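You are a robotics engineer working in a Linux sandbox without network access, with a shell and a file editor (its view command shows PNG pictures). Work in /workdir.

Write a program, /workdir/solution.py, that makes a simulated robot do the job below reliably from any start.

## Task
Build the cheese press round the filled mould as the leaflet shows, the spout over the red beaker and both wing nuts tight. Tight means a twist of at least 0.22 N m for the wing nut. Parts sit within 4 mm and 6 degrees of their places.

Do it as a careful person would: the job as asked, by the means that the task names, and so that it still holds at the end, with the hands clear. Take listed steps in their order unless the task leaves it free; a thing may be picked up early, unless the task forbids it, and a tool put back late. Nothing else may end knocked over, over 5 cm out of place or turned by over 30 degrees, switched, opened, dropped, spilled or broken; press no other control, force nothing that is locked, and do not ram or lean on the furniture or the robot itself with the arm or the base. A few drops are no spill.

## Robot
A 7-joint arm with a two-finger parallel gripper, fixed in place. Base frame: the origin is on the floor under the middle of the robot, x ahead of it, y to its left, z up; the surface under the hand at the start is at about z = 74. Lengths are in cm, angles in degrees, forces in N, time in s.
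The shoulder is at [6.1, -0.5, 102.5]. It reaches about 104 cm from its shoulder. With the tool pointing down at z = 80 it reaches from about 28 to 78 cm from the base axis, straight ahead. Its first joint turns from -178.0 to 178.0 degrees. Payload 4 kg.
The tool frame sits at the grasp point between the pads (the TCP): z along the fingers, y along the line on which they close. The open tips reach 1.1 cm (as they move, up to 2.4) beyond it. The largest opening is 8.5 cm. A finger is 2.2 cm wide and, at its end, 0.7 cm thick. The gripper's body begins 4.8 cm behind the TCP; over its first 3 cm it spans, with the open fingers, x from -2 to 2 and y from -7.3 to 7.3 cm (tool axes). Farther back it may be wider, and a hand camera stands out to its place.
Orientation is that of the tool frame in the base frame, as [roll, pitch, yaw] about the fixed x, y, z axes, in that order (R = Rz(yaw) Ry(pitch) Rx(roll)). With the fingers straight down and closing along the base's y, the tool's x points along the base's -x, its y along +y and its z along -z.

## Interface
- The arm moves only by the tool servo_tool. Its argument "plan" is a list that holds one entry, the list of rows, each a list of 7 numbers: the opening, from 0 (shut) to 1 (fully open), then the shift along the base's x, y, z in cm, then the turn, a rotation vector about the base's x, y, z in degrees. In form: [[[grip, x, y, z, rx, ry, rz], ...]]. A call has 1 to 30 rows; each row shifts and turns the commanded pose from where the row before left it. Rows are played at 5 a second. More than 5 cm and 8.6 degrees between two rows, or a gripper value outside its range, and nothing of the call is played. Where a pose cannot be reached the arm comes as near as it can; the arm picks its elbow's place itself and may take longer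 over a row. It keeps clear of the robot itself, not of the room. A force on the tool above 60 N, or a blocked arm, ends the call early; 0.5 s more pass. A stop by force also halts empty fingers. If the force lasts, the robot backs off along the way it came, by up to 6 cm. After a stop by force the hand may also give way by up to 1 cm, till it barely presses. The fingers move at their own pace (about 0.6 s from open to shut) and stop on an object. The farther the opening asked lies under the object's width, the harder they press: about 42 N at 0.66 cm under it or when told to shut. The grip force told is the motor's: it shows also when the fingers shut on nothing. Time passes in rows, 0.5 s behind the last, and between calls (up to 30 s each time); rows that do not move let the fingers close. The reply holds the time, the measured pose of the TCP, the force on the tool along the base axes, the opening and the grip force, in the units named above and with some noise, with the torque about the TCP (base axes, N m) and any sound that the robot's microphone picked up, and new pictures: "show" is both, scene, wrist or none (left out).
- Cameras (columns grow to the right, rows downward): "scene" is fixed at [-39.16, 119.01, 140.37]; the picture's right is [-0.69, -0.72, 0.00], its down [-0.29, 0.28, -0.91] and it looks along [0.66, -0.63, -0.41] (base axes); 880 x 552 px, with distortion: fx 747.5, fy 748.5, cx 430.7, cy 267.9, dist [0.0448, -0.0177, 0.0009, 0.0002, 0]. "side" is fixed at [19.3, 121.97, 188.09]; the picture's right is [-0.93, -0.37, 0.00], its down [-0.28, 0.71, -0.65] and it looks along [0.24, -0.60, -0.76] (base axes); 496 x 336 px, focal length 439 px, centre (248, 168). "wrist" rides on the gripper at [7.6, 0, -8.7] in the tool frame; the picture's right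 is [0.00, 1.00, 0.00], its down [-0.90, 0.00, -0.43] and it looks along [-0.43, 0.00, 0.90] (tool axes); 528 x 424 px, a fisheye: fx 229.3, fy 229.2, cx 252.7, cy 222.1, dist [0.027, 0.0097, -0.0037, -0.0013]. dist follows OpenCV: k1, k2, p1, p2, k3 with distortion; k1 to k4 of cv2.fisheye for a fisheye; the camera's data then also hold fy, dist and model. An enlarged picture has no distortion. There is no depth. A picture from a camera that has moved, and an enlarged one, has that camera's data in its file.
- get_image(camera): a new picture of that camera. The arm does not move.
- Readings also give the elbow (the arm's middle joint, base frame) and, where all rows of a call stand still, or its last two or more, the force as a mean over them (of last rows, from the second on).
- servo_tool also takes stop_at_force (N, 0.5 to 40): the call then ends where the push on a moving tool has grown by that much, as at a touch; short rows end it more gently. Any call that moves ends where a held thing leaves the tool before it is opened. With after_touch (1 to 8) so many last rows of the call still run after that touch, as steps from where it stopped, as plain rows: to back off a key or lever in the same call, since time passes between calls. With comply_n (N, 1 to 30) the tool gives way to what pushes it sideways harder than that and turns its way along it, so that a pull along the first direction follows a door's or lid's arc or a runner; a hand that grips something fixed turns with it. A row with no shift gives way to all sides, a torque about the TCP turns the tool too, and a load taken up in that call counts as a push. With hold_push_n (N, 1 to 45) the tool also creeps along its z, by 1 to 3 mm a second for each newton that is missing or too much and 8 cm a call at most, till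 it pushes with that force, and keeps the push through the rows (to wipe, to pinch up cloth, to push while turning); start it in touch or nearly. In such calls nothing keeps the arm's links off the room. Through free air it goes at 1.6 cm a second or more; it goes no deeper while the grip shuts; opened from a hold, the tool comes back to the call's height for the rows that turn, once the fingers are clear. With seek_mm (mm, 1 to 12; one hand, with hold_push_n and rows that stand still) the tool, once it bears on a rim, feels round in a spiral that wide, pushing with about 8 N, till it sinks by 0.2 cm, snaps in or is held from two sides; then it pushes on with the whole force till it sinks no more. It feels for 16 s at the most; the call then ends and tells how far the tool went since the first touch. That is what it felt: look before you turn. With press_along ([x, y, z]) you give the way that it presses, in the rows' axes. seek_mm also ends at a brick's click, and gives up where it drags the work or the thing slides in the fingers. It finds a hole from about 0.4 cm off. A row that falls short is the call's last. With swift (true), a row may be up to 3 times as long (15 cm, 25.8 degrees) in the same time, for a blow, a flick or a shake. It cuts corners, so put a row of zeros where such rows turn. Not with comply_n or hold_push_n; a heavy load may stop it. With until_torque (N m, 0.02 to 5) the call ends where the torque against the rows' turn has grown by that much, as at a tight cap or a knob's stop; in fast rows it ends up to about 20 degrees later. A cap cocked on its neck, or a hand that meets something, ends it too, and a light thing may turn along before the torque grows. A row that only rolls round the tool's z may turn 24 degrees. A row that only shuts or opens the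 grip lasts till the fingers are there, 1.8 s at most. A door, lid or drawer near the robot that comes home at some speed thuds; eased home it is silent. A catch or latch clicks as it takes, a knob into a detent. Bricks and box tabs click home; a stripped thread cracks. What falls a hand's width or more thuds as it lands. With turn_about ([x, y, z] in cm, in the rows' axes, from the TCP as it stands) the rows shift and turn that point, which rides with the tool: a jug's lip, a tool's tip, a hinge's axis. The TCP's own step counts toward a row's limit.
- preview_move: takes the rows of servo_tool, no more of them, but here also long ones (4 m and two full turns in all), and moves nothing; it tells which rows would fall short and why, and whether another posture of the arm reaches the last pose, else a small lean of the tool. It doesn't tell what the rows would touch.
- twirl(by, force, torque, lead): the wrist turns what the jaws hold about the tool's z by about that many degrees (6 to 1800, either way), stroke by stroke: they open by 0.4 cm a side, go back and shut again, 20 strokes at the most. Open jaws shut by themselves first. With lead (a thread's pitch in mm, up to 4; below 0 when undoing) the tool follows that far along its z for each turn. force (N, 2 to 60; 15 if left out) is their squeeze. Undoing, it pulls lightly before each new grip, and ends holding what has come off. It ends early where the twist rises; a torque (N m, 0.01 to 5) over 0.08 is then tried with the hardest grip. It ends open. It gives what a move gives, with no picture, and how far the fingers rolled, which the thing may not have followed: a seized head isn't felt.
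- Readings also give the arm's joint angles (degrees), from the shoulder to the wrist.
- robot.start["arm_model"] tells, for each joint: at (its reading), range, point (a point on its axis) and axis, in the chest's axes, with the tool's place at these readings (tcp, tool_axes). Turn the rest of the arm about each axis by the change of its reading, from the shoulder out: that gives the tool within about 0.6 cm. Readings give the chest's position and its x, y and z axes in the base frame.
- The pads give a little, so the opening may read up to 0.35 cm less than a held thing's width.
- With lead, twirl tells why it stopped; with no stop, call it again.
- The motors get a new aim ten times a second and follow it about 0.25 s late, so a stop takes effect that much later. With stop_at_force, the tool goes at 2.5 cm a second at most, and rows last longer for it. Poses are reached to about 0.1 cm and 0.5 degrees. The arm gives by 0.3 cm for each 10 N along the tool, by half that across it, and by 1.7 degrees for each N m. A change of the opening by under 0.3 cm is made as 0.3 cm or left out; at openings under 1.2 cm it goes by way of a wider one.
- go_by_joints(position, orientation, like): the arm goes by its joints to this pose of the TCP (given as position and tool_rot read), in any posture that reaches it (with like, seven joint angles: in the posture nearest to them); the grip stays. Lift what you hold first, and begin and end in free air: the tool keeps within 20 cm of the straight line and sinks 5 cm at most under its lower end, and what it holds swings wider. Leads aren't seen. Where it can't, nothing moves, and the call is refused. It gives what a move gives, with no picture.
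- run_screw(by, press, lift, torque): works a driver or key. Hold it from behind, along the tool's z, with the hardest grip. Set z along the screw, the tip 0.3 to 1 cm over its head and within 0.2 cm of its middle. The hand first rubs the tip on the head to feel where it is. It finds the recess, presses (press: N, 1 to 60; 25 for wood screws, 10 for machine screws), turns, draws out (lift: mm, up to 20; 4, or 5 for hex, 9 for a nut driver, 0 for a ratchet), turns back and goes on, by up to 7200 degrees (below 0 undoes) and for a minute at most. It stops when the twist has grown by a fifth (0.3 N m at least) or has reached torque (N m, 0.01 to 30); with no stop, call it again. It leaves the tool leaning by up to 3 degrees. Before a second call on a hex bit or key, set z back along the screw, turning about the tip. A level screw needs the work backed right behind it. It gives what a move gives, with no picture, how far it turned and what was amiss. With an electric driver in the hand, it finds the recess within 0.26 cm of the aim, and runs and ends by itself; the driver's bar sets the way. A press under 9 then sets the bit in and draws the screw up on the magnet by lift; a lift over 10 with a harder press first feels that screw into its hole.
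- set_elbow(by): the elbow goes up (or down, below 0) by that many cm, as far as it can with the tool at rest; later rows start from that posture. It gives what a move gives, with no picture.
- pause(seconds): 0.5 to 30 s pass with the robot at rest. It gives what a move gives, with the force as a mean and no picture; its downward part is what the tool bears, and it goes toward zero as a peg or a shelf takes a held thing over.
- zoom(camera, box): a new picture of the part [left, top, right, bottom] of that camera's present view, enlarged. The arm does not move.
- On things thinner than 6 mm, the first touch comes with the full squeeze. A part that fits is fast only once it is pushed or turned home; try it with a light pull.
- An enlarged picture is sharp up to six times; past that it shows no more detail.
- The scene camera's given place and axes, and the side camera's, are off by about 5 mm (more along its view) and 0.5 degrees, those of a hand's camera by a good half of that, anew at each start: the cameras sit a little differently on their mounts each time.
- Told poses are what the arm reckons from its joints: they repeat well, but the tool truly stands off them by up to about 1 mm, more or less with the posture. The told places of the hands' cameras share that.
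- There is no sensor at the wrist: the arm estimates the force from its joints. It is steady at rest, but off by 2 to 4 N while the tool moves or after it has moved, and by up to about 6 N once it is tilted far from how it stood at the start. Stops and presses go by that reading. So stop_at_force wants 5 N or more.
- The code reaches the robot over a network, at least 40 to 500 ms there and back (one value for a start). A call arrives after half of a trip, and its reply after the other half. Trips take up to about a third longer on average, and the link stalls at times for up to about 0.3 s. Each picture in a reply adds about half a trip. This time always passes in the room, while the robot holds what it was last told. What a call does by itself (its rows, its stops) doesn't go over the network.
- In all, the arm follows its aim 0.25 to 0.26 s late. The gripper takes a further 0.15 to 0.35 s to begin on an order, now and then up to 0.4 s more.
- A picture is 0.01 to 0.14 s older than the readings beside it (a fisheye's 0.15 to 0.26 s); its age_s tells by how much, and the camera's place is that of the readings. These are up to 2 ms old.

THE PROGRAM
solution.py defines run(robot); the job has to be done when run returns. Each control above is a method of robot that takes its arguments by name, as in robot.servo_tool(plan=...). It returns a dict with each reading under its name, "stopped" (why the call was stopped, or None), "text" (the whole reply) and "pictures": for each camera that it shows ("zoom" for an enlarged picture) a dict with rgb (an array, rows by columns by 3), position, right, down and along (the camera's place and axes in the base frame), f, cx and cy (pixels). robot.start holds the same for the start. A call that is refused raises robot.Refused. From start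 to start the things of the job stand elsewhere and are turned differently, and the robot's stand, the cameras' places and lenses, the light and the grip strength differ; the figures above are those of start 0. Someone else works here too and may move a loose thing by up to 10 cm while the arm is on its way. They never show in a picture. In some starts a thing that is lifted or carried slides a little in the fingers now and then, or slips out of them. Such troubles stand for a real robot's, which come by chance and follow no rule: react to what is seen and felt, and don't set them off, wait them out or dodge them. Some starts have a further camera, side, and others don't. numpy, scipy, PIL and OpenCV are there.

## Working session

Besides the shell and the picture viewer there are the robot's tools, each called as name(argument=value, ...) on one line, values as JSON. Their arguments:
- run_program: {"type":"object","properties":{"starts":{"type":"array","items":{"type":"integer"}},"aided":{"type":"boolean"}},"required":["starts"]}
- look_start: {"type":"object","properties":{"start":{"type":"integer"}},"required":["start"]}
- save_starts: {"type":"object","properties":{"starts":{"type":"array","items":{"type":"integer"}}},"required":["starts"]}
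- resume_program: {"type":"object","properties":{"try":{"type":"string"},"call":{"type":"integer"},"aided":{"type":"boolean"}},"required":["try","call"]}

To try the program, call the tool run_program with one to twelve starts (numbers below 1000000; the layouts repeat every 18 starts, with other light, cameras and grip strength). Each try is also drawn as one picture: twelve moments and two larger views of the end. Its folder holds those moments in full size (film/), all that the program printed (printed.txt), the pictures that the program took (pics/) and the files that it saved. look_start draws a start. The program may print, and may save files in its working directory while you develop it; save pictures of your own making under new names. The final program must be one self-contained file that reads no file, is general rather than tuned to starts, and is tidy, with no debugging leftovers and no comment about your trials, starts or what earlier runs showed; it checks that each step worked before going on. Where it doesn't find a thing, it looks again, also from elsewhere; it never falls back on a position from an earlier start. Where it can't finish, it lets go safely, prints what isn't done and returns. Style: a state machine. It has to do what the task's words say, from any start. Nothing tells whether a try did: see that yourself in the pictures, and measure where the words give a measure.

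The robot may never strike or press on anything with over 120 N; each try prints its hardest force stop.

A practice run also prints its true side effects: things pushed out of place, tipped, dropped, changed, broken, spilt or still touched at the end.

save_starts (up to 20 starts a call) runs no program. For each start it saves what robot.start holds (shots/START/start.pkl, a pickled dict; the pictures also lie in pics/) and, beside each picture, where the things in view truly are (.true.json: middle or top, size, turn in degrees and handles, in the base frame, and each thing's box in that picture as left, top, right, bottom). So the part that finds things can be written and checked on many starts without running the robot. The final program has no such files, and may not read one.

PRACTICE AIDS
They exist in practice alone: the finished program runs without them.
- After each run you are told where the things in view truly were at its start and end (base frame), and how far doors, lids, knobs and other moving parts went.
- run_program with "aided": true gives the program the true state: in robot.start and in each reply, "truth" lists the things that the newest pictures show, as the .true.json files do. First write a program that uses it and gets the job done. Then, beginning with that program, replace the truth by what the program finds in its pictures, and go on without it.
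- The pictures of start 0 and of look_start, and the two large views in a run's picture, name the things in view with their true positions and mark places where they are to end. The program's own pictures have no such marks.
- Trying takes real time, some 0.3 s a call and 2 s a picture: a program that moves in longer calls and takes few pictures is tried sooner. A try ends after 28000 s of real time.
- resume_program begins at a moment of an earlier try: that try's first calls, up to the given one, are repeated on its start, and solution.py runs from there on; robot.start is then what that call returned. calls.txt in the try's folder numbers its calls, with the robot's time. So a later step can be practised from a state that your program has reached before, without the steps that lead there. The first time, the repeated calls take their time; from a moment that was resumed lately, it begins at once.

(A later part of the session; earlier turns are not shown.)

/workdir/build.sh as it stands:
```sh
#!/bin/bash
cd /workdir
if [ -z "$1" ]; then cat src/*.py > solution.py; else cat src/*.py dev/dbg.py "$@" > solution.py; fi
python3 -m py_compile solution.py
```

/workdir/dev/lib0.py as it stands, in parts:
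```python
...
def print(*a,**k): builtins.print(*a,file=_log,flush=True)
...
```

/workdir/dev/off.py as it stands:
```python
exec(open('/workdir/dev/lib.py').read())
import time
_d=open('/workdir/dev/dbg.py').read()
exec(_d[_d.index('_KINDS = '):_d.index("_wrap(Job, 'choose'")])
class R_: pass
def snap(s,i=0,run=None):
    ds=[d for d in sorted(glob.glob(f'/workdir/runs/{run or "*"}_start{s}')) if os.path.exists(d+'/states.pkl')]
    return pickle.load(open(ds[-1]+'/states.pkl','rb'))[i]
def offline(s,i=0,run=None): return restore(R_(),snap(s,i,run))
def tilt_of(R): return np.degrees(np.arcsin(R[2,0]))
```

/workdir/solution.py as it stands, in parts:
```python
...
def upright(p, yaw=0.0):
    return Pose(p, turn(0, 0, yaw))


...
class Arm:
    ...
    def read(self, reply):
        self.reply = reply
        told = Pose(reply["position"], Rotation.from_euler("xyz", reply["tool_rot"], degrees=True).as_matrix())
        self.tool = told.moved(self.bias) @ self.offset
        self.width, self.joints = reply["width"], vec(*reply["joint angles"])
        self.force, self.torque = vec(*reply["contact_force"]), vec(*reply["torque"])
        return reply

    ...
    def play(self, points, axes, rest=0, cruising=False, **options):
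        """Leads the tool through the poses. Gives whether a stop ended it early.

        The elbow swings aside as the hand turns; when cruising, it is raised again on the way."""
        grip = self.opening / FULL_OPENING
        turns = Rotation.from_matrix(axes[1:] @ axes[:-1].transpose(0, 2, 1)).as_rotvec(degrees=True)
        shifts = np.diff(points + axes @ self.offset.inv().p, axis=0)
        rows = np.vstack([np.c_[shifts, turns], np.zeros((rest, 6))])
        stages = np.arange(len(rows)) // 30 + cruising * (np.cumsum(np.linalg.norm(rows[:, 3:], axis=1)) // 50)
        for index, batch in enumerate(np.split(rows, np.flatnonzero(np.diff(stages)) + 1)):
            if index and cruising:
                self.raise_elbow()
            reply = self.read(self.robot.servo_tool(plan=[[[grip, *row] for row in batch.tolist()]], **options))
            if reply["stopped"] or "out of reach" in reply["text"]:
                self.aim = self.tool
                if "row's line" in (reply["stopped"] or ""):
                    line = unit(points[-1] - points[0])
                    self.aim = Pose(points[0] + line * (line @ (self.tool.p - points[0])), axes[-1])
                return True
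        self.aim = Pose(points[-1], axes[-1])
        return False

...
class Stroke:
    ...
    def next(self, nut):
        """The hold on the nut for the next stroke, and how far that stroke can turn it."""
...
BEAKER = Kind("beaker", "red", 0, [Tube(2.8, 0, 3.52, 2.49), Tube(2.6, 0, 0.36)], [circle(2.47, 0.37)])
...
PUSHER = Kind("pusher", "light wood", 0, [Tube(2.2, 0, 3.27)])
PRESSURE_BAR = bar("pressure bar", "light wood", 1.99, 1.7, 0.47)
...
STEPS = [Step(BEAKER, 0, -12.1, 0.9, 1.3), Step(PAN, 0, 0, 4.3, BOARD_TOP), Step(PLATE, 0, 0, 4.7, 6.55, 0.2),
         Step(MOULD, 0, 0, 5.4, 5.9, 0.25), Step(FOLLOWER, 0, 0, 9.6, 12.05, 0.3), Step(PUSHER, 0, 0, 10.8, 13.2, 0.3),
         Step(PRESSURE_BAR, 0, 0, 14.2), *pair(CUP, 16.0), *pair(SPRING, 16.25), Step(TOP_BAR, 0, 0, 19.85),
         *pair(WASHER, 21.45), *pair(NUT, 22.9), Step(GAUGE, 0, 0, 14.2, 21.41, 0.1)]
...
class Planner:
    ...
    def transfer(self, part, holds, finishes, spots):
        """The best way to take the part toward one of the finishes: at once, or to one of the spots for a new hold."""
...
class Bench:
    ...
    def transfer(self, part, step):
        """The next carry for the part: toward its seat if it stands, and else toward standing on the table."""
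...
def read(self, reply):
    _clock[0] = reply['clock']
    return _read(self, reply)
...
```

View /workdir/runs/034_start108/film.png

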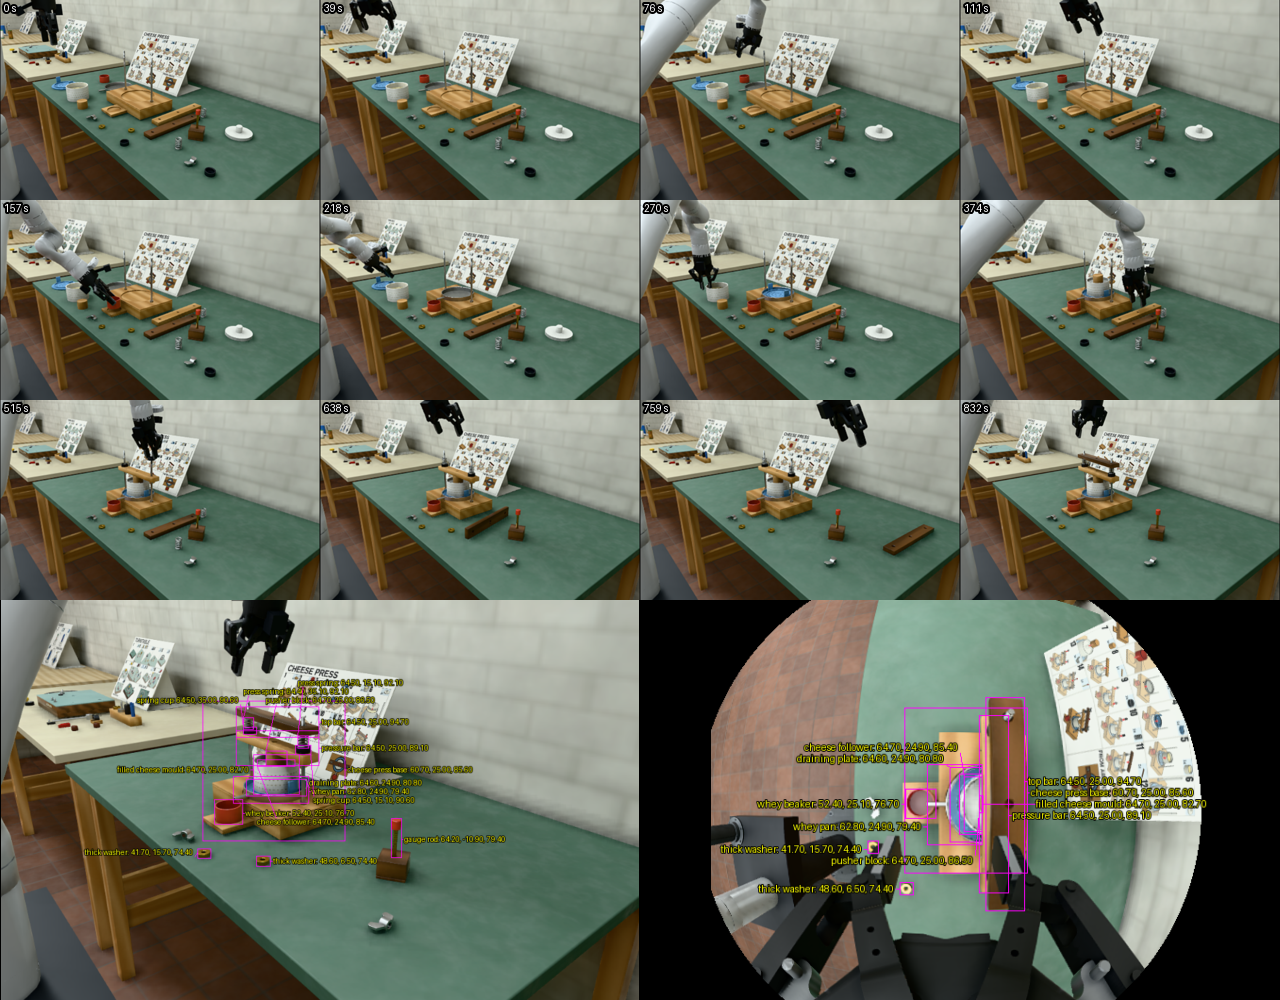

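```bash
cd /workdir; cat > dev/k19.py <<'E'
exec(open('/workdir/dev/off.py').read())
j=offline(72,0,'029'); b=j.bench
for kind in (BEAKER,PUSHER,PRESSURE_BAR):
    step=next(s for s in STEPS if s.kind is kind); part=next(t for t in b.loose if t.kind is kind); home=part.pose
    for rest in kind.lying[:1]+kind.lying[2:3]:
        out=[]
        for yaw in (0,100,200):
            part.pose=upright((60,-40,b.level),yaw)@rest; t0=time.time(); t=b.transfer(part,step)
            out.append((t and (round(t.cost,1),t.final),round(time.time()-t0,1)))
        print(kind.name,round(rest.lean),out,flush=True)
    part.pose=home
E
timeout 100 python3 dev/k19.py; ./build.sh; rm -rf src_035; cp -r src src_035; cp solution.py dev/final_035.py; grep -c 'DEV ONLY' solution.py; grep -n 'open(\|pickle\|truth\|print(' solution.py; awk 'length>124' solution.py | wc -l; python3 -m pyflakes solution.py 2>&1 | head; diff dev/final_031.py solution.py | grep -c '^[<>]'; sed -n 1,30p solution.py
```

```text
beaker 90 [((np.float64(10.2), True), 1.5), ((np.float64(11.3), True), 1.4), ((np.float64(6.1), True), 0.3)]
beaker 45 [((np.float64(1.4), True), 0.3), ((np.float64(2.0), True), 0.3), ((np.float64(1.1), True), 0.4)]
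pusher 90 [((np.float64(6.6), True), 0.1), ((np.float64(7.7), True), 0.1), ((np.float64(3.7), True), 0.1)]
pusher 45 [((np.float64(0.3), True), 0.1), ((np.float64(1.0), True), 0.1), ((np.float64(0.8), True), 0.1)]
pressure bar 90 [((np.float64(33.8), False), 2.9), ((np.float64(32.6), False), 2.6), ((np.float64(32.7), False), 2.2)]
0
862:    def footprint(self, rest):
1099:                      if 0.3 < area / kind.footprint(rest) < 4.5]
1984:        print("Not done:", ", ".join(undone) or "taking the hand clear", "- the last trouble:", self.setbacks[-1])
1993:        print("The press is built; the wing nuts withstood", *(f"{nut.twist:.2f}" for nut in self.bench.nuts), "N m.")
0
python3.13: No module named pyflakes
87
"""Builds the cheese press round the filled mould, in the order of its leaflet.

The hand's camera finds each part by fitting a model of its edges. A planner picks the hold and the route, the part
is measured again in the fingers, felt into its place and looked at there. The wing nuts are turned down by turns
till each withstands the twist that is asked. The state machine, Job, stands at the end of the file.

Lengths are in cm, angles in degrees, forces in N and twists in N m.
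"""
from contextlib import suppress
from functools import cached_property, lru_cache

import cv2
import numpy as np
from scipy.sparse.csgraph import dijkstra
from scipy.spatial.transform import Rotation

UP = np.array([0.0, 0.0, 1.0])


# ---------------------------------------------------------------- geometry

def vec(*values):
    return np.array(values, float)


def norm(v):
    return float(np.linalg.norm(v))


def unit(v):
```

run_program(starts=[124,125,126,127,128,129,130,131,132,133,134,135])

```text
start 124: the program ran to its end; ended at 1392 s after 757 calls; force stops 0; side effects: none; picture: runs/035_start124/film.png
truly, at the start (base frame, cm): cheese press base middle [60.8, 20.0, 85.6], turned -90.0 degrees; whey beaker middle [80.7, 14.0, 75.8], turned 154.0 degrees; whey pan middle [68.4, 43.9, 75.1], turned -96.0 degrees; draining plate middle [51.9, 68.1, 76.1], turned 179.0 degrees; filled cheese mould middle [45.0, 43.9, 77.3], turned -13.0 degrees; cheese follower middle [62.4, -28.8, 75.8], turned 30.0 degrees; pusher block middle [43.3, 20.3, 75.7], turned -54.0 degrees; pressure bar middle [57.1, 0.1, 74.9], turned -3.0 degrees; top bar middle [61.5, -6.5, 74.8], turned 0.0 degrees; gauge rod middle [48.6, -13.6, 79.4], turned -103.0 degrees; spring cup middle [73.6, -15.0, 74.6], turned -10.0 degrees; press spring middle [40.5, -3.4, 75.8], turned 43.0 degrees; thick washer middle [55.0, -16.3, 74.4], turned 164.0 degrees; spring cup middle [43.4, -26.6, 74.6], turned 167.0 degrees; press spring middle [63.4, -14.1, 75.8], turned 63.0 degrees; thick washer middle [46.3, -31.8, 74.4], turned -124.0 degrees
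truly, at the end (base frame, cm): cheese press base middle [60.8, 20.0, 85.6], turned -90.0 degrees; whey beaker middle [52.4, 20.0, 76.7], turned 123.0 degrees; whey pan middle [62.8, 19.9, 79.4], turned -89.0 degrees; draining plate middle [64.7, 20.0, 80.7], turned 90.0 degrees; filled cheese mould middle [64.8, 20.0, 82.6], turned -44.0 degrees; cheese follower middle [64.8, 20.0, 85.3], turned 45.0 degrees; pusher block middle [64.9, 20.0, 86.4], turned -67.0 degrees; pressure bar middle [64.6, 19.9, 89.0], turned 90.0 degrees; top bar middle [64.5, 20.1, 94.6], turned 90.0 degrees; gauge rod middle [64.6, 20.0, 93.0], turned -60.0 degrees; spring cup middle [64.5, 30.0, 90.4], turned 69.0 degrees; press spring middle [64.6, 10.0, 92.0], turned 156.0 degrees; thick washer middle [64.5, 10.0, 95.8], turned -42.0 degrees; spring cup middle [64.5, 10.0, 90.5], turned -72.0 degrees; press spring middle [64.5, 29.9, 91.9], turned 159.0 degrees; thick washer middle [64.5, 30.0, 95.7], turned 6.0 degrees
The press is built; the wing nuts withstood 0.41 0.51 N m.

start 125: the program ran to its end; ended at 1423 s after 902 calls; force stops 0; side effects: none; picture: runs/035_start125/film.png
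truly, at the start (base frame, cm): cheese press base middle [62.0, 19.4, 85.6], turned -89.0 degrees; whey beaker middle [72.7, 65.7, 75.8], turned 177.0 degrees; whey pan middle [65.6, 43.5, 75.1], turned -81.0 degrees; draining plate middle [53.3, 69.0, 76.1], turned 94.0 degrees; filled cheese mould middle [45.5, 42.3, 77.3], turned -97.0 degrees; cheese follower middle [54.5, -32.7, 75.8], turned 135.0 degrees; pusher block middle [44.3, 29.0, 75.7], turned -60.0 degrees; pressure bar middle [58.5, 0.8, 74.9], turned -2.0 degrees; top bar middle [72.1, -6.5, 74.8], turned 176.0 degrees; gauge rod middle [61.5, -16.3, 79.4], turned -83.0 degrees; spring cup middle [47.4, -18.5, 74.6], turned -90.0 degrees; press spring middle [52.7, -11.0, 75.8], turned -83.0 degrees; thick washer middle [40.2, 0.7, 74.4], turned -137.0 degrees; spring cup middle [42.1, -27.0, 74.6], turned -147.0 degrees; press spring middle [80.8, -13.7, 75.8], turned 30.0 degrees; thick washer middle [67.5, -13.1, 74.4], turned 47.0 degrees
truly, at the end (base frame, cm): cheese press base middle [62.0, 19.5, 85.6], turned -89.0 degrees; whey beaker middle [53.6, 19.3, 76.7], turned 102.0 degrees; whey pan middle [64.0, 19.3, 79.4], turned -89.0 degrees; draining plate middle [65.8, 19.3, 80.7], turned 91.0 degrees; filled cheese mould middle [65.7, 19.3, 82.6], turned -54.0 degrees; cheese follower middle [65.8, 19.3, 85.3], turned -176.0 degrees; pusher block middle [65.8, 19.3, 86.4], turned -133.0 degrees; pressure bar middle [65.8, 19.5, 89.0], turned 91.0 degrees; top bar middle [65.7, 19.6, 94.5], turned -89.0 degrees; gauge rod middle [65.8, 19.5, 93.0], turned -62.0 degrees; spring cup middle [65.6, 29.5, 90.4], turned 45.0 degrees; press spring middle [65.9, 9.6, 92.0], turned -126.0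 degrees; thick washer middle [65.9, 9.5, 95.8], turned -24.0 degrees; spring cup middle [65.9, 9.5, 90.5], turned 169.0 degrees; press spring middle [65.6, 29.4, 91.9], turned 62.0 degrees; thick washer middle [65.5, 29.5, 95.7], turned -161.0 degrees
The press is built; the wing nuts withstood 0.59 0.81 N m.

start 126: the program ran to its end; ended at 1531 s after 793 calls; force stops 0; side effects: none; picture: runs/035_start126/film.png
truly, at the start (base frame, cm): cheese press base middle [60.7, 25.0, 85.6], turned -90.0 degrees; whey beaker middle [69.4, 65.6, 75.8], turned 132.0 degrees; whey pan middle [66.9, 49.0, 75.1], turned -101.0 degrees; draining plate middle [48.8, 71.6, 76.1], turned 101.0 degrees; filled cheese mould middle [47.0, 49.7, 77.3], turned -81.0 degrees; cheese follower middle [76.9, -19.0, 75.8], turned 71.0 degrees; pusher block middle [44.0, 37.8, 75.7], turned -153.0 degrees; pressure bar middle [70.8, 5.7, 74.9], turned 3.0 degrees; top bar middle [62.7, -0.7, 74.8], turned 0.0 degrees; gauge rod middle [64.2, -10.9, 79.4], turned -57.0 degrees; spring cup middle [52.1, -27.1, 74.6], turned 26.0 degrees; press spring middle [78.3, -1.4, 75.8], turned 45.0 degrees; thick washer middle [48.6, 6.5, 74.4], turned 59.0 degrees; spring cup middle [42.0, 0.5, 74.6], turned 151.0 degrees; press spring middle [54.2, -12.3, 75.8], turned 55.0 degrees; thick washer middle [41.7, 15.7, 74.4], turned 171.0 degrees
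truly, at the end (base frame, cm): cheese press base middle [60.8, 25.0, 85.6], turned -90.0 degrees; whey beaker middle [52.5, 25.0, 76.7], turned 43.0 degrees; whey pan middle [62.8, 25.0, 79.4], turned -90.0 degrees; draining plate middle [64.5, 25.0, 80.7], turned 91.0 degrees; filled cheese mould middle [64.4, 24.9, 82.6], turned -108.0 degrees; cheese follower middle [64.4, 24.9, 85.3], turned 117.0 degrees; pusher block middle [64.4, 24.9, 86.4], turned -135.0 degrees; pressure bar middle [64.5, 25.0, 89.0], turned 90.0 degrees; top bar middle [64.5, 25.1, 94.5], turned 90.0 degrees; gauge rod middle [64.6, 25.1, 93.0], turned -17.0 degrees; spring cup middle [64.5, 35.0, 90.4], turned 28.0 degrees; press spring middle [64.5, 35.1, 91.9], turned 111.0 degrees; thick washer middle [64.5, 35.1, 95.7], turned 161.0 degrees; spring cup middle [64.6, 15.0, 90.5], turned 76.0 degrees; press spring middle [64.7, 15.1, 92.0], turned 155.0 degrees; thick washer middle [64.6, 15.0, 95.8], turned -96.0 degrees
The press is built; the wing nuts withstood 0.34 0.43 N m.

start 127: the program ran to its end; ended at 1272 s after 763 calls; force stops 0; side effects: none; picture: runs/035_start127/film.png
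truly, at the start (base frame, cm): cheese press base middle [66.2, 19.8, 85.6], turned -86.0 degrees; whey beaker middle [75.2, 62.7, 75.8], turned 137.0 degrees; whey pan middle [72.1, 44.2, 75.1], turned -90.0 degrees; draining plate middle [54.6, 58.5, 76.1], turned 91.0 degrees; filled cheese mould middle [54.7, 41.7, 77.3], turned -3.0 degrees; cheese follower middle [77.2, -15.9, 75.8], turned 76.0 degrees; pusher block middle [45.2, 35.0, 75.7], turned -101.0 degrees; pressure bar middle [61.8, 0.5, 74.9], turned -1.0 degrees; top bar middle [70.0, -6.1, 74.8], turned 0.0 degrees; gauge rod middle [55.5, -13.2, 79.4], turned -59.0 degrees; spring cup middle [66.8, -16.3, 74.6], turned -57.0 degrees; press spring middle [47.1, -8.5, 75.8], turned -31.0 degrees; thick washer middle [48.1, 29.4, 74.4], turned 101.0 degrees; spring cup middle [52.8, -23.0, 74.6], turned -169.0 degrees; press spring middle [65.6, -24.6, 75.8], turned -173.0 degrees; thick washer middle [44.6, -3.8, 74.4], turned 148.0 degrees
truly, at the end (base frame, cm): cheese press base middle [66.3, 19.8, 85.6], turned -86.0 degrees; whey beaker middle [57.9, 19.1, 76.7], turned 65.0 degrees; whey pan middle [68.3, 19.8, 79.4], turned -84.0 degrees; draining plate middle [70.0, 20.0, 80.7], turned -85.0 degrees; filled cheese mould middle [70.1, 20.1, 82.6], turned -13.0 degrees; cheese follower middle [70.1, 20.1, 85.3], turned 112.0 degrees; pusher block middle [70.1, 20.2, 86.4], turned -156.0 degrees; pressure bar middle [70.0, 20.0, 89.0], turned 94.0 degrees; top bar middle [69.9, 20.0, 94.6], turned 94.0 degrees; gauge rod middle [70.0, 20.1, 93.0], turned -55.0 degrees; spring cup middle [69.2, 30.0, 90.4], turned -52.0 degrees; press spring middle [70.7, 10.1, 92.0], turned 73.0 degrees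; thick washer middle [69.1, 30.0, 95.7], turned 20.0 degrees; spring cup middle [70.7, 10.1, 90.5], turned 151.0 degrees; press spring middle [69.2, 30.0, 91.9], turned -148.0 degrees; thick washer middle [70.7, 10.1, 95.8], turned -107.0 degrees
The press is built; the wing nuts withstood 0.50 0.67 N m.

start 128: the program ran to its end; ended at 1282 s after 1219 calls; force stops 0; side effects: none; picture: runs/035_start128/film.png
truly, at the start (base frame, cm): cheese press base middle [68.6, 19.6, 85.6], turned -173.0 degrees; whey beaker middle [67.9, 67.8, 75.8], turned 55.0 degrees; whey pan middle [72.5, 50.1, 75.1], turned -64.0 degrees; draining plate middle [48.8, 64.2, 76.1], turned -135.0 degrees; filled cheese mould middle [49.9, 43.3, 77.3], turned -32.0 degrees; cheese follower middle [88.3, -12.4, 75.8], turned 0.0 degrees; pusher block middle [48.1, 6.9, 75.7], turned 90.0 degrees; pressure bar middle [59.8, 0.4, 74.9], turned 0.0 degrees; top bar middle [59.0, -5.5, 74.8], turned -1.0 degrees; gauge rod middle [58.5, -17.8, 79.4], turned -93.0 degrees; spring cup middle [72.8, -29.2, 74.6], turned 165.0 degrees; press spring middle [41.1, -5.0, 75.8], turned -86.0 degrees; thick washer middle [57.5, -11.6, 74.4], turned -42.0 degrees; spring cup middle [77.2, -12.7, 74.6], turned 158.0 degrees; press spring middle [48.3, -13.3, 75.8], turned -48.0 degrees; thick washer middle [50.2, -21.3, 74.4], turned 138.0 degrees
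truly, at the end (base frame, cm): cheese press base middle [68.6, 19.6, 85.6], turned -173.0 degrees; whey beaker middle [67.7, 27.9, 76.7], turned -58.0 degrees; whey pan middle [68.8, 17.6, 79.4], turned -173.0 degrees; draining plate middle [69.1, 15.9, 80.8], turned -173.0 degrees; filled cheese mould middle [69.1, 15.9, 82.7], turned -71.0 degrees; cheese follower middle [69.2, 15.9, 85.4], turned 52.0 degrees; pusher block middle [69.2, 15.8, 86.5], turned 25.0 degrees; pressure bar middle [69.1, 15.9, 89.1], turned 7.0 degrees; top bar middle [69.1, 15.8, 94.7], turned 7.0 degrees; gauge rod middle [58.5, -17.8, 79.4], turned -93.0 degrees; spring cup middle [79.0, 17.1, 90.6], turned 172.0 degrees; press spring middle [78.9, 17.1, 92.1], turned -150.0 degrees; thick washer middle [79.0, 17.1, 95.9], turned 29.0 degrees; spring cup middle [59.1, 14.7, 90.6], turned -165.0 degrees; press spring middle [59.1, 14.6, 92.1], turned -149.0 degrees; thick washer middle [54.1, -20.6, 75.1], turned 73.0 degrees
Not done: washer, wing nut, wing nut, gauge rod - the last trouble: did not find the washer

start 129: the program ran to its end; ended at 1823 s after 886 calls; force stops 0; side effects: none; picture: runs/035_start129/film.png
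truly, at the start (base frame, cm): cheese press base middle [67.6, 20.1, 85.6], turned -95.0 degrees; whey beaker middle [80.9, 61.6, 75.8], turned 172.0 degrees; whey pan middle [76.4, 46.0, 75.1], turned -108.0 degrees; draining plate middle [52.9, 68.8, 76.1], turned 159.0 degrees; filled cheese mould middle [52.7, 46.1, 77.3], turned 45.0 degrees; cheese follower middle [89.5, -11.4, 75.8], turned 171.0 degrees; pusher block middle [48.3, 22.8, 75.7], turned -7.0 degrees; pressure bar middle [59.8, -0.5, 74.9], turned -4.0 degrees; top bar middle [63.7, -32.0, 74.8], turned 101.0 degrees; gauge rod middle [61.7, -10.7, 79.4], turned -98.0 degrees; spring cup middle [45.1, -8.2, 74.6], turned 144.0 degrees; press spring middle [55.3, -35.3, 75.8], turned -66.0 degrees; thick washer middle [46.3, -17.1, 74.4], turned -51.0 degrees; spring cup middle [53.4, -18.7, 74.6], turned -163.0 degrees; press spring middle [76.6, -8.7, 75.8], turned -125.0 degrees; thick washer middle [75.4, -20.7, 74.4], turned -97.0 degrees
truly, at the end (base frame, cm): cheese press base middle [67.7, 20.2, 85.6], turned -95.0 degrees; whey beaker middle [59.3, 21.0, 76.7], turned 104.0 degrees; whey pan middle [69.7, 19.9, 79.4], turned -96.0 degrees; draining plate middle [71.4, 19.7, 80.8], turned 85.0 degrees; filled cheese mould middle [71.4, 19.7, 82.6], turned 26.0 degrees; cheese follower middle [71.5, 19.6, 85.3], turned -149.0 degrees; pusher block middle [71.5, 19.6, 86.4], turned 39.0 degrees; pressure bar middle [71.4, 19.8, 89.0], turned 84.0 degrees; top bar middle [71.4, 19.8, 94.6], turned -95.0 degrees; gauge rod middle [71.4, 19.7, 93.0], turned -94.0 degrees; spring cup middle [70.5, 9.8, 90.5], turned 80.0 degrees; press spring middle [70.5, 9.9, 92.0], turned -57.0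 degrees; thick washer middle [70.4, 9.8, 95.8], turned 77.0 degrees; spring cup middle [72.4, 29.7, 90.5], turned -48.0 degrees; press spring middle [72.3, 29.6, 92.0], turned -115.0 degrees; thick washer middle [72.4, 29.8, 95.8], turned -29.0 degrees
The press is built; the wing nuts withstood 0.52 0.38 N m.

start 130: the program ran to its end; ended at 1405 s after 794 calls; force stops 0; side effects: none; picture: runs/035_start130/film.png
truly, at the start (base frame, cm): cheese press base middle [58.7, 24.6, 85.6], turned -88.0 degrees; whey beaker middle [67.4, 71.5, 75.8], turned 54.0 degrees; whey pan middle [68.1, 53.4, 75.1], turned 132.0 degrees; draining plate middle [45.5, 69.3, 76.1], turned 40.0 degrees; filled cheese mould middle [43.1, 49.6, 77.3], turned -87.0 degrees; cheese follower middle [71.8, -17.4, 75.8], turned 171.0 degrees; pusher block middle [40.6, 24.3, 75.7], turned -121.0 degrees; pressure bar middle [56.1, 6.6, 74.9], turned 1.0 degrees; top bar middle [62.2, -1.9, 74.8], turned -4.0 degrees; gauge rod middle [53.4, -14.2, 79.4], turned -77.0 degrees; spring cup middle [38.1, -13.9, 74.6], turned 160.0 degrees; press spring middle [63.7, -8.1, 75.8], turned -50.0 degrees; thick washer middle [48.1, -26.0, 74.4], turned 155.0 degrees; spring cup middle [62.6, -29.1, 74.6], turned -167.0 degrees; press spring middle [41.2, -22.7, 75.8], turned 147.0 degrees; thick washer middle [37.2, 12.1, 74.4], turned 71.0 degrees
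truly, at the end (base frame, cm): cheese press base middle [58.8, 24.6, 85.6], turned -88.0 degrees; whey beaker middle [50.4, 24.2, 76.7], turned -19.0 degrees; whey pan middle [60.7, 24.5, 79.4], turned -88.0 degrees; draining plate middle [62.6, 24.7, 80.7], turned -88.0 degrees; filled cheese mould middle [62.6, 24.8, 82.6], turned -115.0 degrees; cheese follower middle [62.6, 24.7, 85.3], turned -157.0 degrees; pusher block middle [62.7, 24.7, 86.4], turned -60.0 degrees; pressure bar middle [62.5, 24.6, 89.0], turned 92.0 degrees; top bar middle [62.5, 24.7, 94.5], turned 92.0 degrees; gauge rod middle [62.4, 24.7, 93.0], turned -42.0 degrees; spring cup middle [62.9, 14.7, 90.5], turned -61.0 degrees; press spring middle [62.2, 34.5, 91.9], turned 35.0 degrees; thick washer middle [62.1, 34.7, 95.7], turned -83.0 degrees; spring cup middle [62.1, 34.6, 90.4], turned -147.0 degrees; press spring middle [62.8, 14.8, 92.0], turned -85.0 degrees; thick washer middle [62.8, 14.7, 95.8], turned 160.0 degrees
The press is built; the wing nuts withstood 0.46 0.49 N m.

start 131: the program ran to its end; ended at 1337 s after 808 calls; force stops 0; side effects: none; picture: runs/035_start131/film.png
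truly, at the start (base frame, cm): cheese press base middle [66.9, 16.8, 85.6], turned -178.0 degrees; whey beaker middle [75.9, 56.8, 75.8], turned 156.0 degrees; whey pan middle [64.4, 38.9, 75.1], turned -88.0 degrees; draining plate middle [58.3, 60.6, 76.1], turned -12.0 degrees; filled cheese mould middle [47.8, 42.3, 77.3], turned -89.0 degrees; cheese follower middle [81.6, -29.8, 75.8], turned -14.0 degrees; pusher block middle [47.1, 21.6, 75.7], turned -64.0 degrees; pressure bar middle [58.5, -3.1, 74.9], turned -4.0 degrees; top bar middle [59.0, -12.6, 74.8], turned -1.0 degrees; gauge rod middle [61.1, -19.2, 79.4], turned -93.0 degrees; spring cup middle [62.7, -38.0, 74.6], turned -54.0 degrees; press spring middle [78.9, -14.4, 75.8], turned -173.0 degrees; thick washer middle [41.0, -21.5, 74.4], turned 58.0 degrees; spring cup middle [61.0, -27.5, 74.6], turned 2.0 degrees; press spring middle [40.9, -39.8, 75.8], turned -102.0 degrees; thick washer middle [45.8, -18.3, 74.4], turned -86.0 degrees
truly, at the end (base frame, cm): cheese press base middle [66.9, 16.8, 85.6], turned -178.0 degrees; whey beaker middle [66.6, 25.1, 76.7], turned -144.0 degrees; whey pan middle [67.1, 14.8, 79.4], turned -178.0 degrees; draining plate middle [67.1, 13.0, 80.7], turned 2.0 degrees; filled cheese mould middle [67.1, 13.1, 82.6], turned -118.0 degrees; cheese follower middle [67.1, 13.0, 85.3], turned 46.0 degrees; pusher block middle [67.1, 13.0, 86.4], turned -135.0 degrees; pressure bar middle [67.0, 13.0, 89.0], turned 2.0 degrees; top bar middle [67.0, 13.1, 94.6], turned 2.0 degrees; gauge rod middle [67.0, 13.1, 93.0], turned -42.0 degrees; spring cup middle [77.0, 13.4, 90.4], turned -37.0 degrees; press spring middle [76.9, 13.4, 91.9], turned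 -126.0 degrees; thick washer middle [57.0, 12.8, 95.8], turned -156.0 degrees; spring cup middle [57.0, 12.7, 90.5], turned 4.0 degrees; press spring middle [57.0, 12.7, 92.0], turned 27.0 degrees; thick washer middle [77.0, 13.4, 95.7], turned 28.0 degrees
The press is built; the wing nuts withstood 0.43 0.41 N m.

start 132: the program ran to its end; ended at 1614 s after 987 calls; force stops 0; side effects: none; picture: runs/035_start132/film.png
truly, at the start (base frame, cm): cheese press base middle [66.1, 16.3, 85.6], turned -94.0 degrees; whey beaker middle [82.7, 42.5, 75.8], turned -156.0 degrees; whey pan middle [68.6, 40.9, 75.1], turned -90.0 degrees; draining plate middle [59.7, 59.5, 76.1], turned -166.0 degrees; filled cheese mould middle [52.2, 39.1, 77.3], turned 101.0 degrees; cheese follower middle [79.4, -29.5, 75.8], turned 33.0 degrees; pusher block middle [46.2, 15.1, 75.7], turned -79.0 degrees; pressure bar middle [63.8, -4.6, 74.9], turned 5.0 degrees; top bar middle [64.2, -12.7, 74.8], turned -3.0 degrees; gauge rod middle [64.2, -22.6, 79.4], turned -98.0 degrees; spring cup middle [64.3, -35.1, 74.6], turned -134.0 degrees; press spring middle [57.1, -24.5, 75.8], turned 147.0 degrees; thick washer middle [70.3, -19.3, 74.4], turned -136.0 degrees; spring cup middle [57.5, -37.2, 74.6], turned 157.0 degrees; press spring middle [45.3, -16.8, 75.8], turned 138.0 degrees; thick washer middle [52.1, -26.9, 74.4], turned 119.0 degrees
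truly, at the end (base frame, cm): cheese press base middle [65.8, 22.7, 85.6], turned -88.0 degrees; whey beaker middle [57.3, 22.3, 76.7], turned 159.0 degrees; whey pan middle [67.7, 22.6, 79.4], turned -87.0 degrees; draining plate middle [69.6, 22.6, 80.7], turned 91.0 degrees; filled cheese mould middle [69.7, 22.7, 82.6], turned 88.0 degrees; cheese follower middle [69.6, 22.7, 85.3], turned 64.0 degrees; pusher block middle [69.7, 22.7, 86.4], turned -77.0 degrees; pressure bar middle [69.5, 22.7, 89.0], turned 91.0 degrees; top bar middle [69.5, 22.8, 94.5], turned 92.0 degrees; gauge rod middle [64.2, -22.6, 79.4], turned -98.0 degrees; spring cup middle [69.3, 32.7, 90.4], turned -72.0 degrees; press spring middle [69.2, 32.7, 91.9], turned -82.0 degrees; thick washer middle [69.7, 12.8, 95.8], turned -94.0 degrees; spring cup middle [69.8, 12.7, 90.5], turned -124.0 degrees; press spring middle [69.8, 12.7, 92.0], turned -106.0 degrees; thick washer middle [69.2, 32.8, 95.7], turned 123.0 degrees
Not done: gauge rod, tightening a wing nut - the last trouble: the wing nut does not sit on its rod as it should

start 133: the program ran to its end; ended at 1334 s after 778 calls; force stops 0; side effects: none; picture: runs/035_start133/film.png
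truly, at the start (base frame, cm): cheese press base middle [62.9, 19.5, 85.6], turned -92.0 degrees; whey beaker middle [70.8, 59.9, 75.8], turned 3.0 degrees; whey pan middle [65.4, 43.8, 75.1], turned -90.0 degrees; draining plate middle [54.5, 66.6, 76.1], turned 71.0 degrees; filled cheese mould middle [47.8, 44.2, 77.3], turned 52.0 degrees; cheese follower middle [71.7, -25.1, 75.8], turned -63.0 degrees; pusher block middle [45.1, 27.9, 75.7], turned 118.0 degrees; pressure bar middle [59.9, -0.3, 74.9], turned 1.0 degrees; top bar middle [62.0, -7.7, 74.8], turned 2.0 degrees; gauge rod middle [59.3, -16.1, 79.4], turned -113.0 degrees; spring cup middle [41.4, 1.1, 74.6], turned 39.0 degrees; press spring middle [44.4, -12.9, 75.8], turned -43.0 degrees; thick washer middle [52.6, -15.9, 74.4], turned -78.0 degrees; spring cup middle [84.8, 2.9, 74.6], turned 38.0 degrees; press spring middle [50.4, -27.7, 75.8], turned -152.0 degrees; thick washer middle [39.3, -18.2, 74.4], turned 166.0 degrees
truly, at the end (base frame, cm): cheese press base middle [62.9, 19.5, 85.6], turned -92.0 degrees; whey beaker middle [54.5, 19.8, 76.7], turned -61.0 degrees; whey pan middle [64.9, 19.3, 79.4], turned -91.0 degrees; draining plate middle [66.6, 19.3, 80.7], turned 88.0 degrees; filled cheese mould middle [66.6, 19.4, 82.6], turned 36.0 degrees; cheese follower middle [66.6, 19.4, 85.3], turned -34.0 degrees; pusher block middle [66.7, 19.4, 86.4], turned 40.0 degrees; pressure bar middle [66.6, 19.3, 89.0], turned 88.0 degrees; top bar middle [66.6, 19.4, 94.6], turned 88.0 degrees; gauge rod middle [66.6, 19.5, 93.0], turned -107.0 degrees; spring cup middle [66.3, 9.3, 90.5], turned 142.0 degrees; press spring middle [66.2, 9.3, 92.0], turned -99.0 degrees;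 thick washer middle [66.9, 29.3, 95.7], turned 3.0 degrees; spring cup middle [67.0, 29.3, 90.4], turned 69.0 degrees; press spring middle [66.9, 29.3, 91.9], turned -145.0 degrees; thick washer middle [66.3, 9.4, 95.8], turned 125.0 degrees
The press is built; the wing nuts withstood 0.53 0.34 N m.

start 134: the program ran to its end; ended at 1330 s after 760 calls; force stops 0; side effects: none; picture: runs/035_start134/film.png
truly, at the start (base frame, cm): cheese press base middle [45.6, 29.1, 85.6], turned -88.0 degrees; whey beaker middle [48.5, 65.6, 75.8], turned 70.0 degrees; whey pan middle [49.6, 52.6, 75.1], turned -85.0 degrees; draining plate middle [43.5, 80.9, 76.1], turned -31.0 degrees; filled cheese mould middle [31.2, 51.6, 77.3], turned 89.0 degrees; cheese follower middle [63.4, -11.1, 75.8], turned 104.0 degrees; pusher block middle [27.7, 61.9, 75.7], turned -159.0 degrees; pressure bar middle [46.5, 11.0, 74.9], turned 0.0 degrees; top bar middle [70.7, 12.1, 74.8], turned 96.0 degrees; gauge rod middle [44.0, -3.2, 79.4], turned -67.0 degrees; spring cup middle [54.9, -1.7, 74.6], turned 24.0 degrees; press spring middle [25.8, -5.4, 75.8], turned 62.0 degrees; thick washer middle [43.2, -19.5, 74.4], turned 48.0 degrees; spring cup middle [30.5, -13.6, 74.6], turned 160.0 degrees; press spring middle [31.1, -6.7, 75.8], turned -42.0 degrees; thick washer middle [26.0, -20.6, 74.4], turned 20.0 degrees
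truly, at the end (base frame, cm): cheese press base middle [45.7, 29.1, 85.6], turned -89.0 degrees; whey beaker middle [37.3, 28.8, 76.7], turned -2.0 degrees; whey pan middle [47.6, 29.3, 79.4], turned -88.0 degrees; draining plate middle [49.5, 29.4, 80.7], turned -88.0 degrees; filled cheese mould middle [49.6, 29.5, 82.6], turned 47.0 degrees; cheese follower middle [49.5, 29.5, 85.3], turned 150.0 degrees; pusher block middle [49.6, 29.5, 86.4], turned 158.0 degrees; pressure bar middle [49.4, 29.2, 89.0], turned -89.0 degrees; top bar middle [49.4, 29.2, 94.6], turned 92.0 degrees; gauge rod middle [49.4, 29.3, 93.0], turned 18.0 degrees; spring cup middle [49.1, 39.2, 90.5], turned 10.0 degrees; press spring middle [49.7, 19.3, 92.0], turned 101.0 degrees; thick washer middle [49.1, 39.2, 95.7], turned -156.0 degrees; spring cup middle [49.7, 19.2, 90.5], turned -49.0 degrees; press spring middle [49.1, 39.2, 91.9], turned 129.0 degrees; thick washer middle [49.6, 19.2, 95.8], turned -173.0 degrees
The press is built; the wing nuts withstood 0.50 0.51 N m.

start 135: the program ran to its end; ended at 329 s after 241 calls; force stops 0; side effects: none; picture: runs/035_start135/film.png
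truly, at the start (base frame, cm): cheese press base middle [69.0, 14.1, 85.6], turned -88.0 degrees; whey beaker middle [66.1, 63.8, 75.8], turned -77.0 degrees; whey pan middle [71.2, 43.0, 75.1], turned -88.0 degrees; draining plate middle [48.1, 53.8, 76.1], turned -122.0 degrees; filled cheese mould middle [50.4, 35.4, 77.3], turned -83.0 degrees; cheese follower middle [92.3, -22.4, 75.8], turned 104.0 degrees; pusher block middle [48.5, 4.7, 75.7], turned 150.0 degrees; pressure bar middle [61.3, -4.7, 74.9], turned 3.0 degrees; top bar middle [66.5, -11.4, 74.8], turned 1.0 degrees; gauge rod middle [68.1, -20.7, 79.4], turned -118.0 degrees; spring cup middle [74.0, -34.4, 74.6], turned -48.0 degrees; press spring middle [49.1, -18.1, 75.8], turned -18.0 degrees; thick washer middle [50.4, -12.0, 74.4], turned 97.0 degrees; spring cup middle [65.4, -29.3, 74.6], turned -23.0 degrees; press spring middle [51.4, -27.8, 75.8], turned -177.0 degrees; thick washer middle [55.7, -26.4, 74.4], turned -126.0 degrees
truly, at the end (base frame, cm): cheese press base middle [69.0, 14.1, 85.6], turned -88.0 degrees; whey beaker middle [60.6, 13.9, 76.7], turned -137.0 degrees; whey pan middle [71.0, 14.1, 79.4], turned -85.0 degrees; draining plate middle [52.1, -40.0, 76.1], turned 150.0 degrees; filled cheese mould middle [50.4, 35.4, 77.3], turned -83.0 degrees; cheese follower middle [92.3, -22.4, 75.8], turned 104.0 degrees; pusher block middle [48.5, 4.7, 75.7], turned 150.0 degrees; pressure bar middle [61.3, -4.7, 74.9], turned 3.0 degrees; top bar middle [66.5, -11.4, 74.8], turned 1.0 degrees; gauge rod middle [68.1, -20.7, 79.4], turned -118.0 degrees; spring cup middle [74.0, -34.4, 74.6], turned -48.0 degrees; press spring middle [49.1, -18.1, 75.8], turned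 -18.0 degrees; thick washer middle [50.4, -12.0, 74.4], turned 97.0 degrees; spring cup middle [65.4, -29.3, 74.6], turned -23.0 degrees; press spring middle [51.4, -27.8, 75.8], turned -177.0 degrees; thick washer middle [55.7, -26.4, 74.4], turned -126.0 degrees
Not done: draining plate, mould, follower, pusher, pressure bar, spring cup, spring cup, spring, spring, top bar, washer, washer, wing nut, wing nut, gauge rod - the last trouble: found no free way for the arm
```

```bash
cd /workdir; cmp solution.py dev/final_035.py && echo same; for s in 128 132 135; do ls runs/035_start$s | tr '\n' ' '; ls runs/035_start$s/pics | wc -l; done; cat runs/035_start135/calls.txt | awk '{printf "%s:%s:%s ", $1,$2,$4}' | sed 's/servo_tool/sv/g'
```

```text
same
calls.txt film film.png pics printed.txt solution.py 1380
calls.txt film film.png pics printed.txt solution.py 624
calls.txt film film.png pics printed.txt solution.py 200
1:1.3:sv 2:2.6:sv 3:8.0:sv 4:8.0:zoom 5:8.1:zoom 6:9.3:sv 7:10.5:sv 8:10.5:zoom 9:12.8:zoom 10:13.9:zoom 11:14.1:zoom 12:14.2:zoom 13:15.0:zoom 14:15.2:zoom 15:15.7:zoom 16:16.8:zoom 17:17.3:zoom 18:17.7:zoom 19:17.9:zoom 20:18.0:zoom 21:18.8:zoom 22:19.0:zoom 23:19.5:zoom 24:19.9:zoom 25:20.2:zoom 26:20.4:zoom 27:21.0:zoom 28:24.6:sv 29:24.7:zoom 30:24.8:zoom 31:24.9:zoom 32:25.1:zoom 33:28.6:sv 34:31.6:sv 35:31.6:zoom 36:31.7:zoom 37:31.8:zoom 38:32.3:zoom 39:32.5:zoom 40:32.7:zoom 41:36.2:sv 42:36.3:zoom 43:36.4:zoom 44:36.5:zoom 45:36.9:zoom 46:37.3:zoom 47:39.8:sv 48:39.8:zoom 49:42.0:sv 50:43.5:sv 51:43.6:zoom 52:45.4:sv 53:46.7:sv 54:46.8:zoom 55:48.6:sv 56:50.3:sv 57:51.9:sv 58:51.9:zoom 59:53.8:sv 60:55.4:sv 61:55.4:zoom 62:57.2:sv 63:58.6:sv 64:58.6:zoom 65:60.3:sv 66:62.8:sv 67:66.2:sv 68:66.2:zoom 69:67.4:sv 70:68.6:sv 71:69.7:sv 72:72.1:sv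 73:73.2:sv 74:75.0:sv 75:75.2:zoom 76:78.7:sv 77:81.0:set_elbow 78:83.6:sv 79:83.6:zoom 80:83.8:zoom 81:83.9:zoom 82:85.5:sv 83:86.7:sv 84:87.8:sv 85:89.0:sv 86:91.1:sv 87:92.3:sv 88:93.8:sv 89:93.9:zoom 90:97.3:sv 91:100.1:sv 92:101.8:sv 93:101.9:zoom 94:103.1:sv 95:104.2:sv 96:105.4:sv 97:107.5:sv 98:108.7:sv 99:110.4:sv 100:110.5:zoom 101:116.3:sv 102:116.4:zoom 103:116.5:zoom 104:116.7:zoom 105:117.9:sv 106:119.0:sv 107:120.2:sv 108:121.3:sv 109:123.5:sv 110:124.6:sv 111:126.2:sv 112:126.2:zoom 113:128.0:sv 114:129.8:sv 115:132.2:set_elbow 116:135.1:sv 117:135.2:zoom 118:136.4:sv 119:137.6:sv 120:138.7:sv 121:141.1:sv 122:142.2:sv 123:143.2:pause 124:144.4:sv 125:146.6:sv 126:148.1:sv 127:149.9:sv 128:151.8:sv 129:153.8:sv 130:153.8:zoom 131:157.2:sv 132:157.3:zoom 133:157.5:zoom 134:157.7:zoom 135:158.2:zoom 136:158.3:zoom 137:158.5:zoom 138:161.9:sv 139:161.9:zoom 140:164.0:zoom 141:164.2:zoom 142:164.3:zoom 143:165.3:zoom 144:166.1:zoom 145:166.3:zoom 146:166.8:zoom 147:167.3:zoom 148:167.8:zoom 149:168.0:zoom 150:168.2:zoom 151:168.6:zoom 152:169.1:zoom 153:169.3:zoom 154:169.4:zoom 155:169.6:zoom 156:172.4:sv 157:172.5:zoom 158:172.6:zoom 159:172.8:zoom 160:172.9:zoom 161:173.0:zoom 162:175.2:sv 163:178.2:sv 164:181.7:sv 165:184.2:sv 166:184.3:zoom 167:185.5:sv 168:186.6:sv 169:187.8:sv 170:190.3:sv 171:191.6:sv 172:193.4:sv 173:193.4:zoom 174:197.7:pause 175:201.8:pause 176:202.9:sv 177:203.0:zoom 178:205.1:sv 179:207.2:sv 180:208.8:sv 181:210.5:sv 182:214.2:sv 183:216.1:sv 184:217.9:sv 185:219.8:sv 186:221.7:sv 187:221.8:zoom 188:223.0:sv 189:224.1:sv 190:225.3:sv 191:227.6:sv 192:228.8:sv 193:230.5:sv 194:230.6:zoom 195:237.1:sv 196:239.1:sv 197:241.2:sv 198:241.3:zoom 199:243.3:sv 200:245.9:sv 201:246.8:sv 202:248.6:sv 203:249.6:sv 204:251.5:sv 205:251.6:zoom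 206:252.8:sv 207:254.0:sv 208:255.1:sv 209:257.5:sv 210:258.8:sv 211:260.6:sv 212:260.6:zoom 213:265.9:pause 214:271.1:pause 215:276.5:pause 216:277.6:sv 217:277.7:zoom 218:279.7:sv 219:282.2:sv 220:283.4:sv 221:285.1:sv 222:286.2:sv 223:287.4:sv 224:287.4:zoom 225:288.7:sv 226:289.8:sv 227:291.0:sv 228:293.3:sv 229:294.5:sv 230:296.2:sv 231:296.3:zoom 232:301.7:pause 233:306.8:pause 234:312.0:sv 235:312.1:zoom 236:314.1:sv 237:316.7:sv 238:317.9:sv 239:319.6:sv 240:320.4:sv 241:328.6:sv 
```

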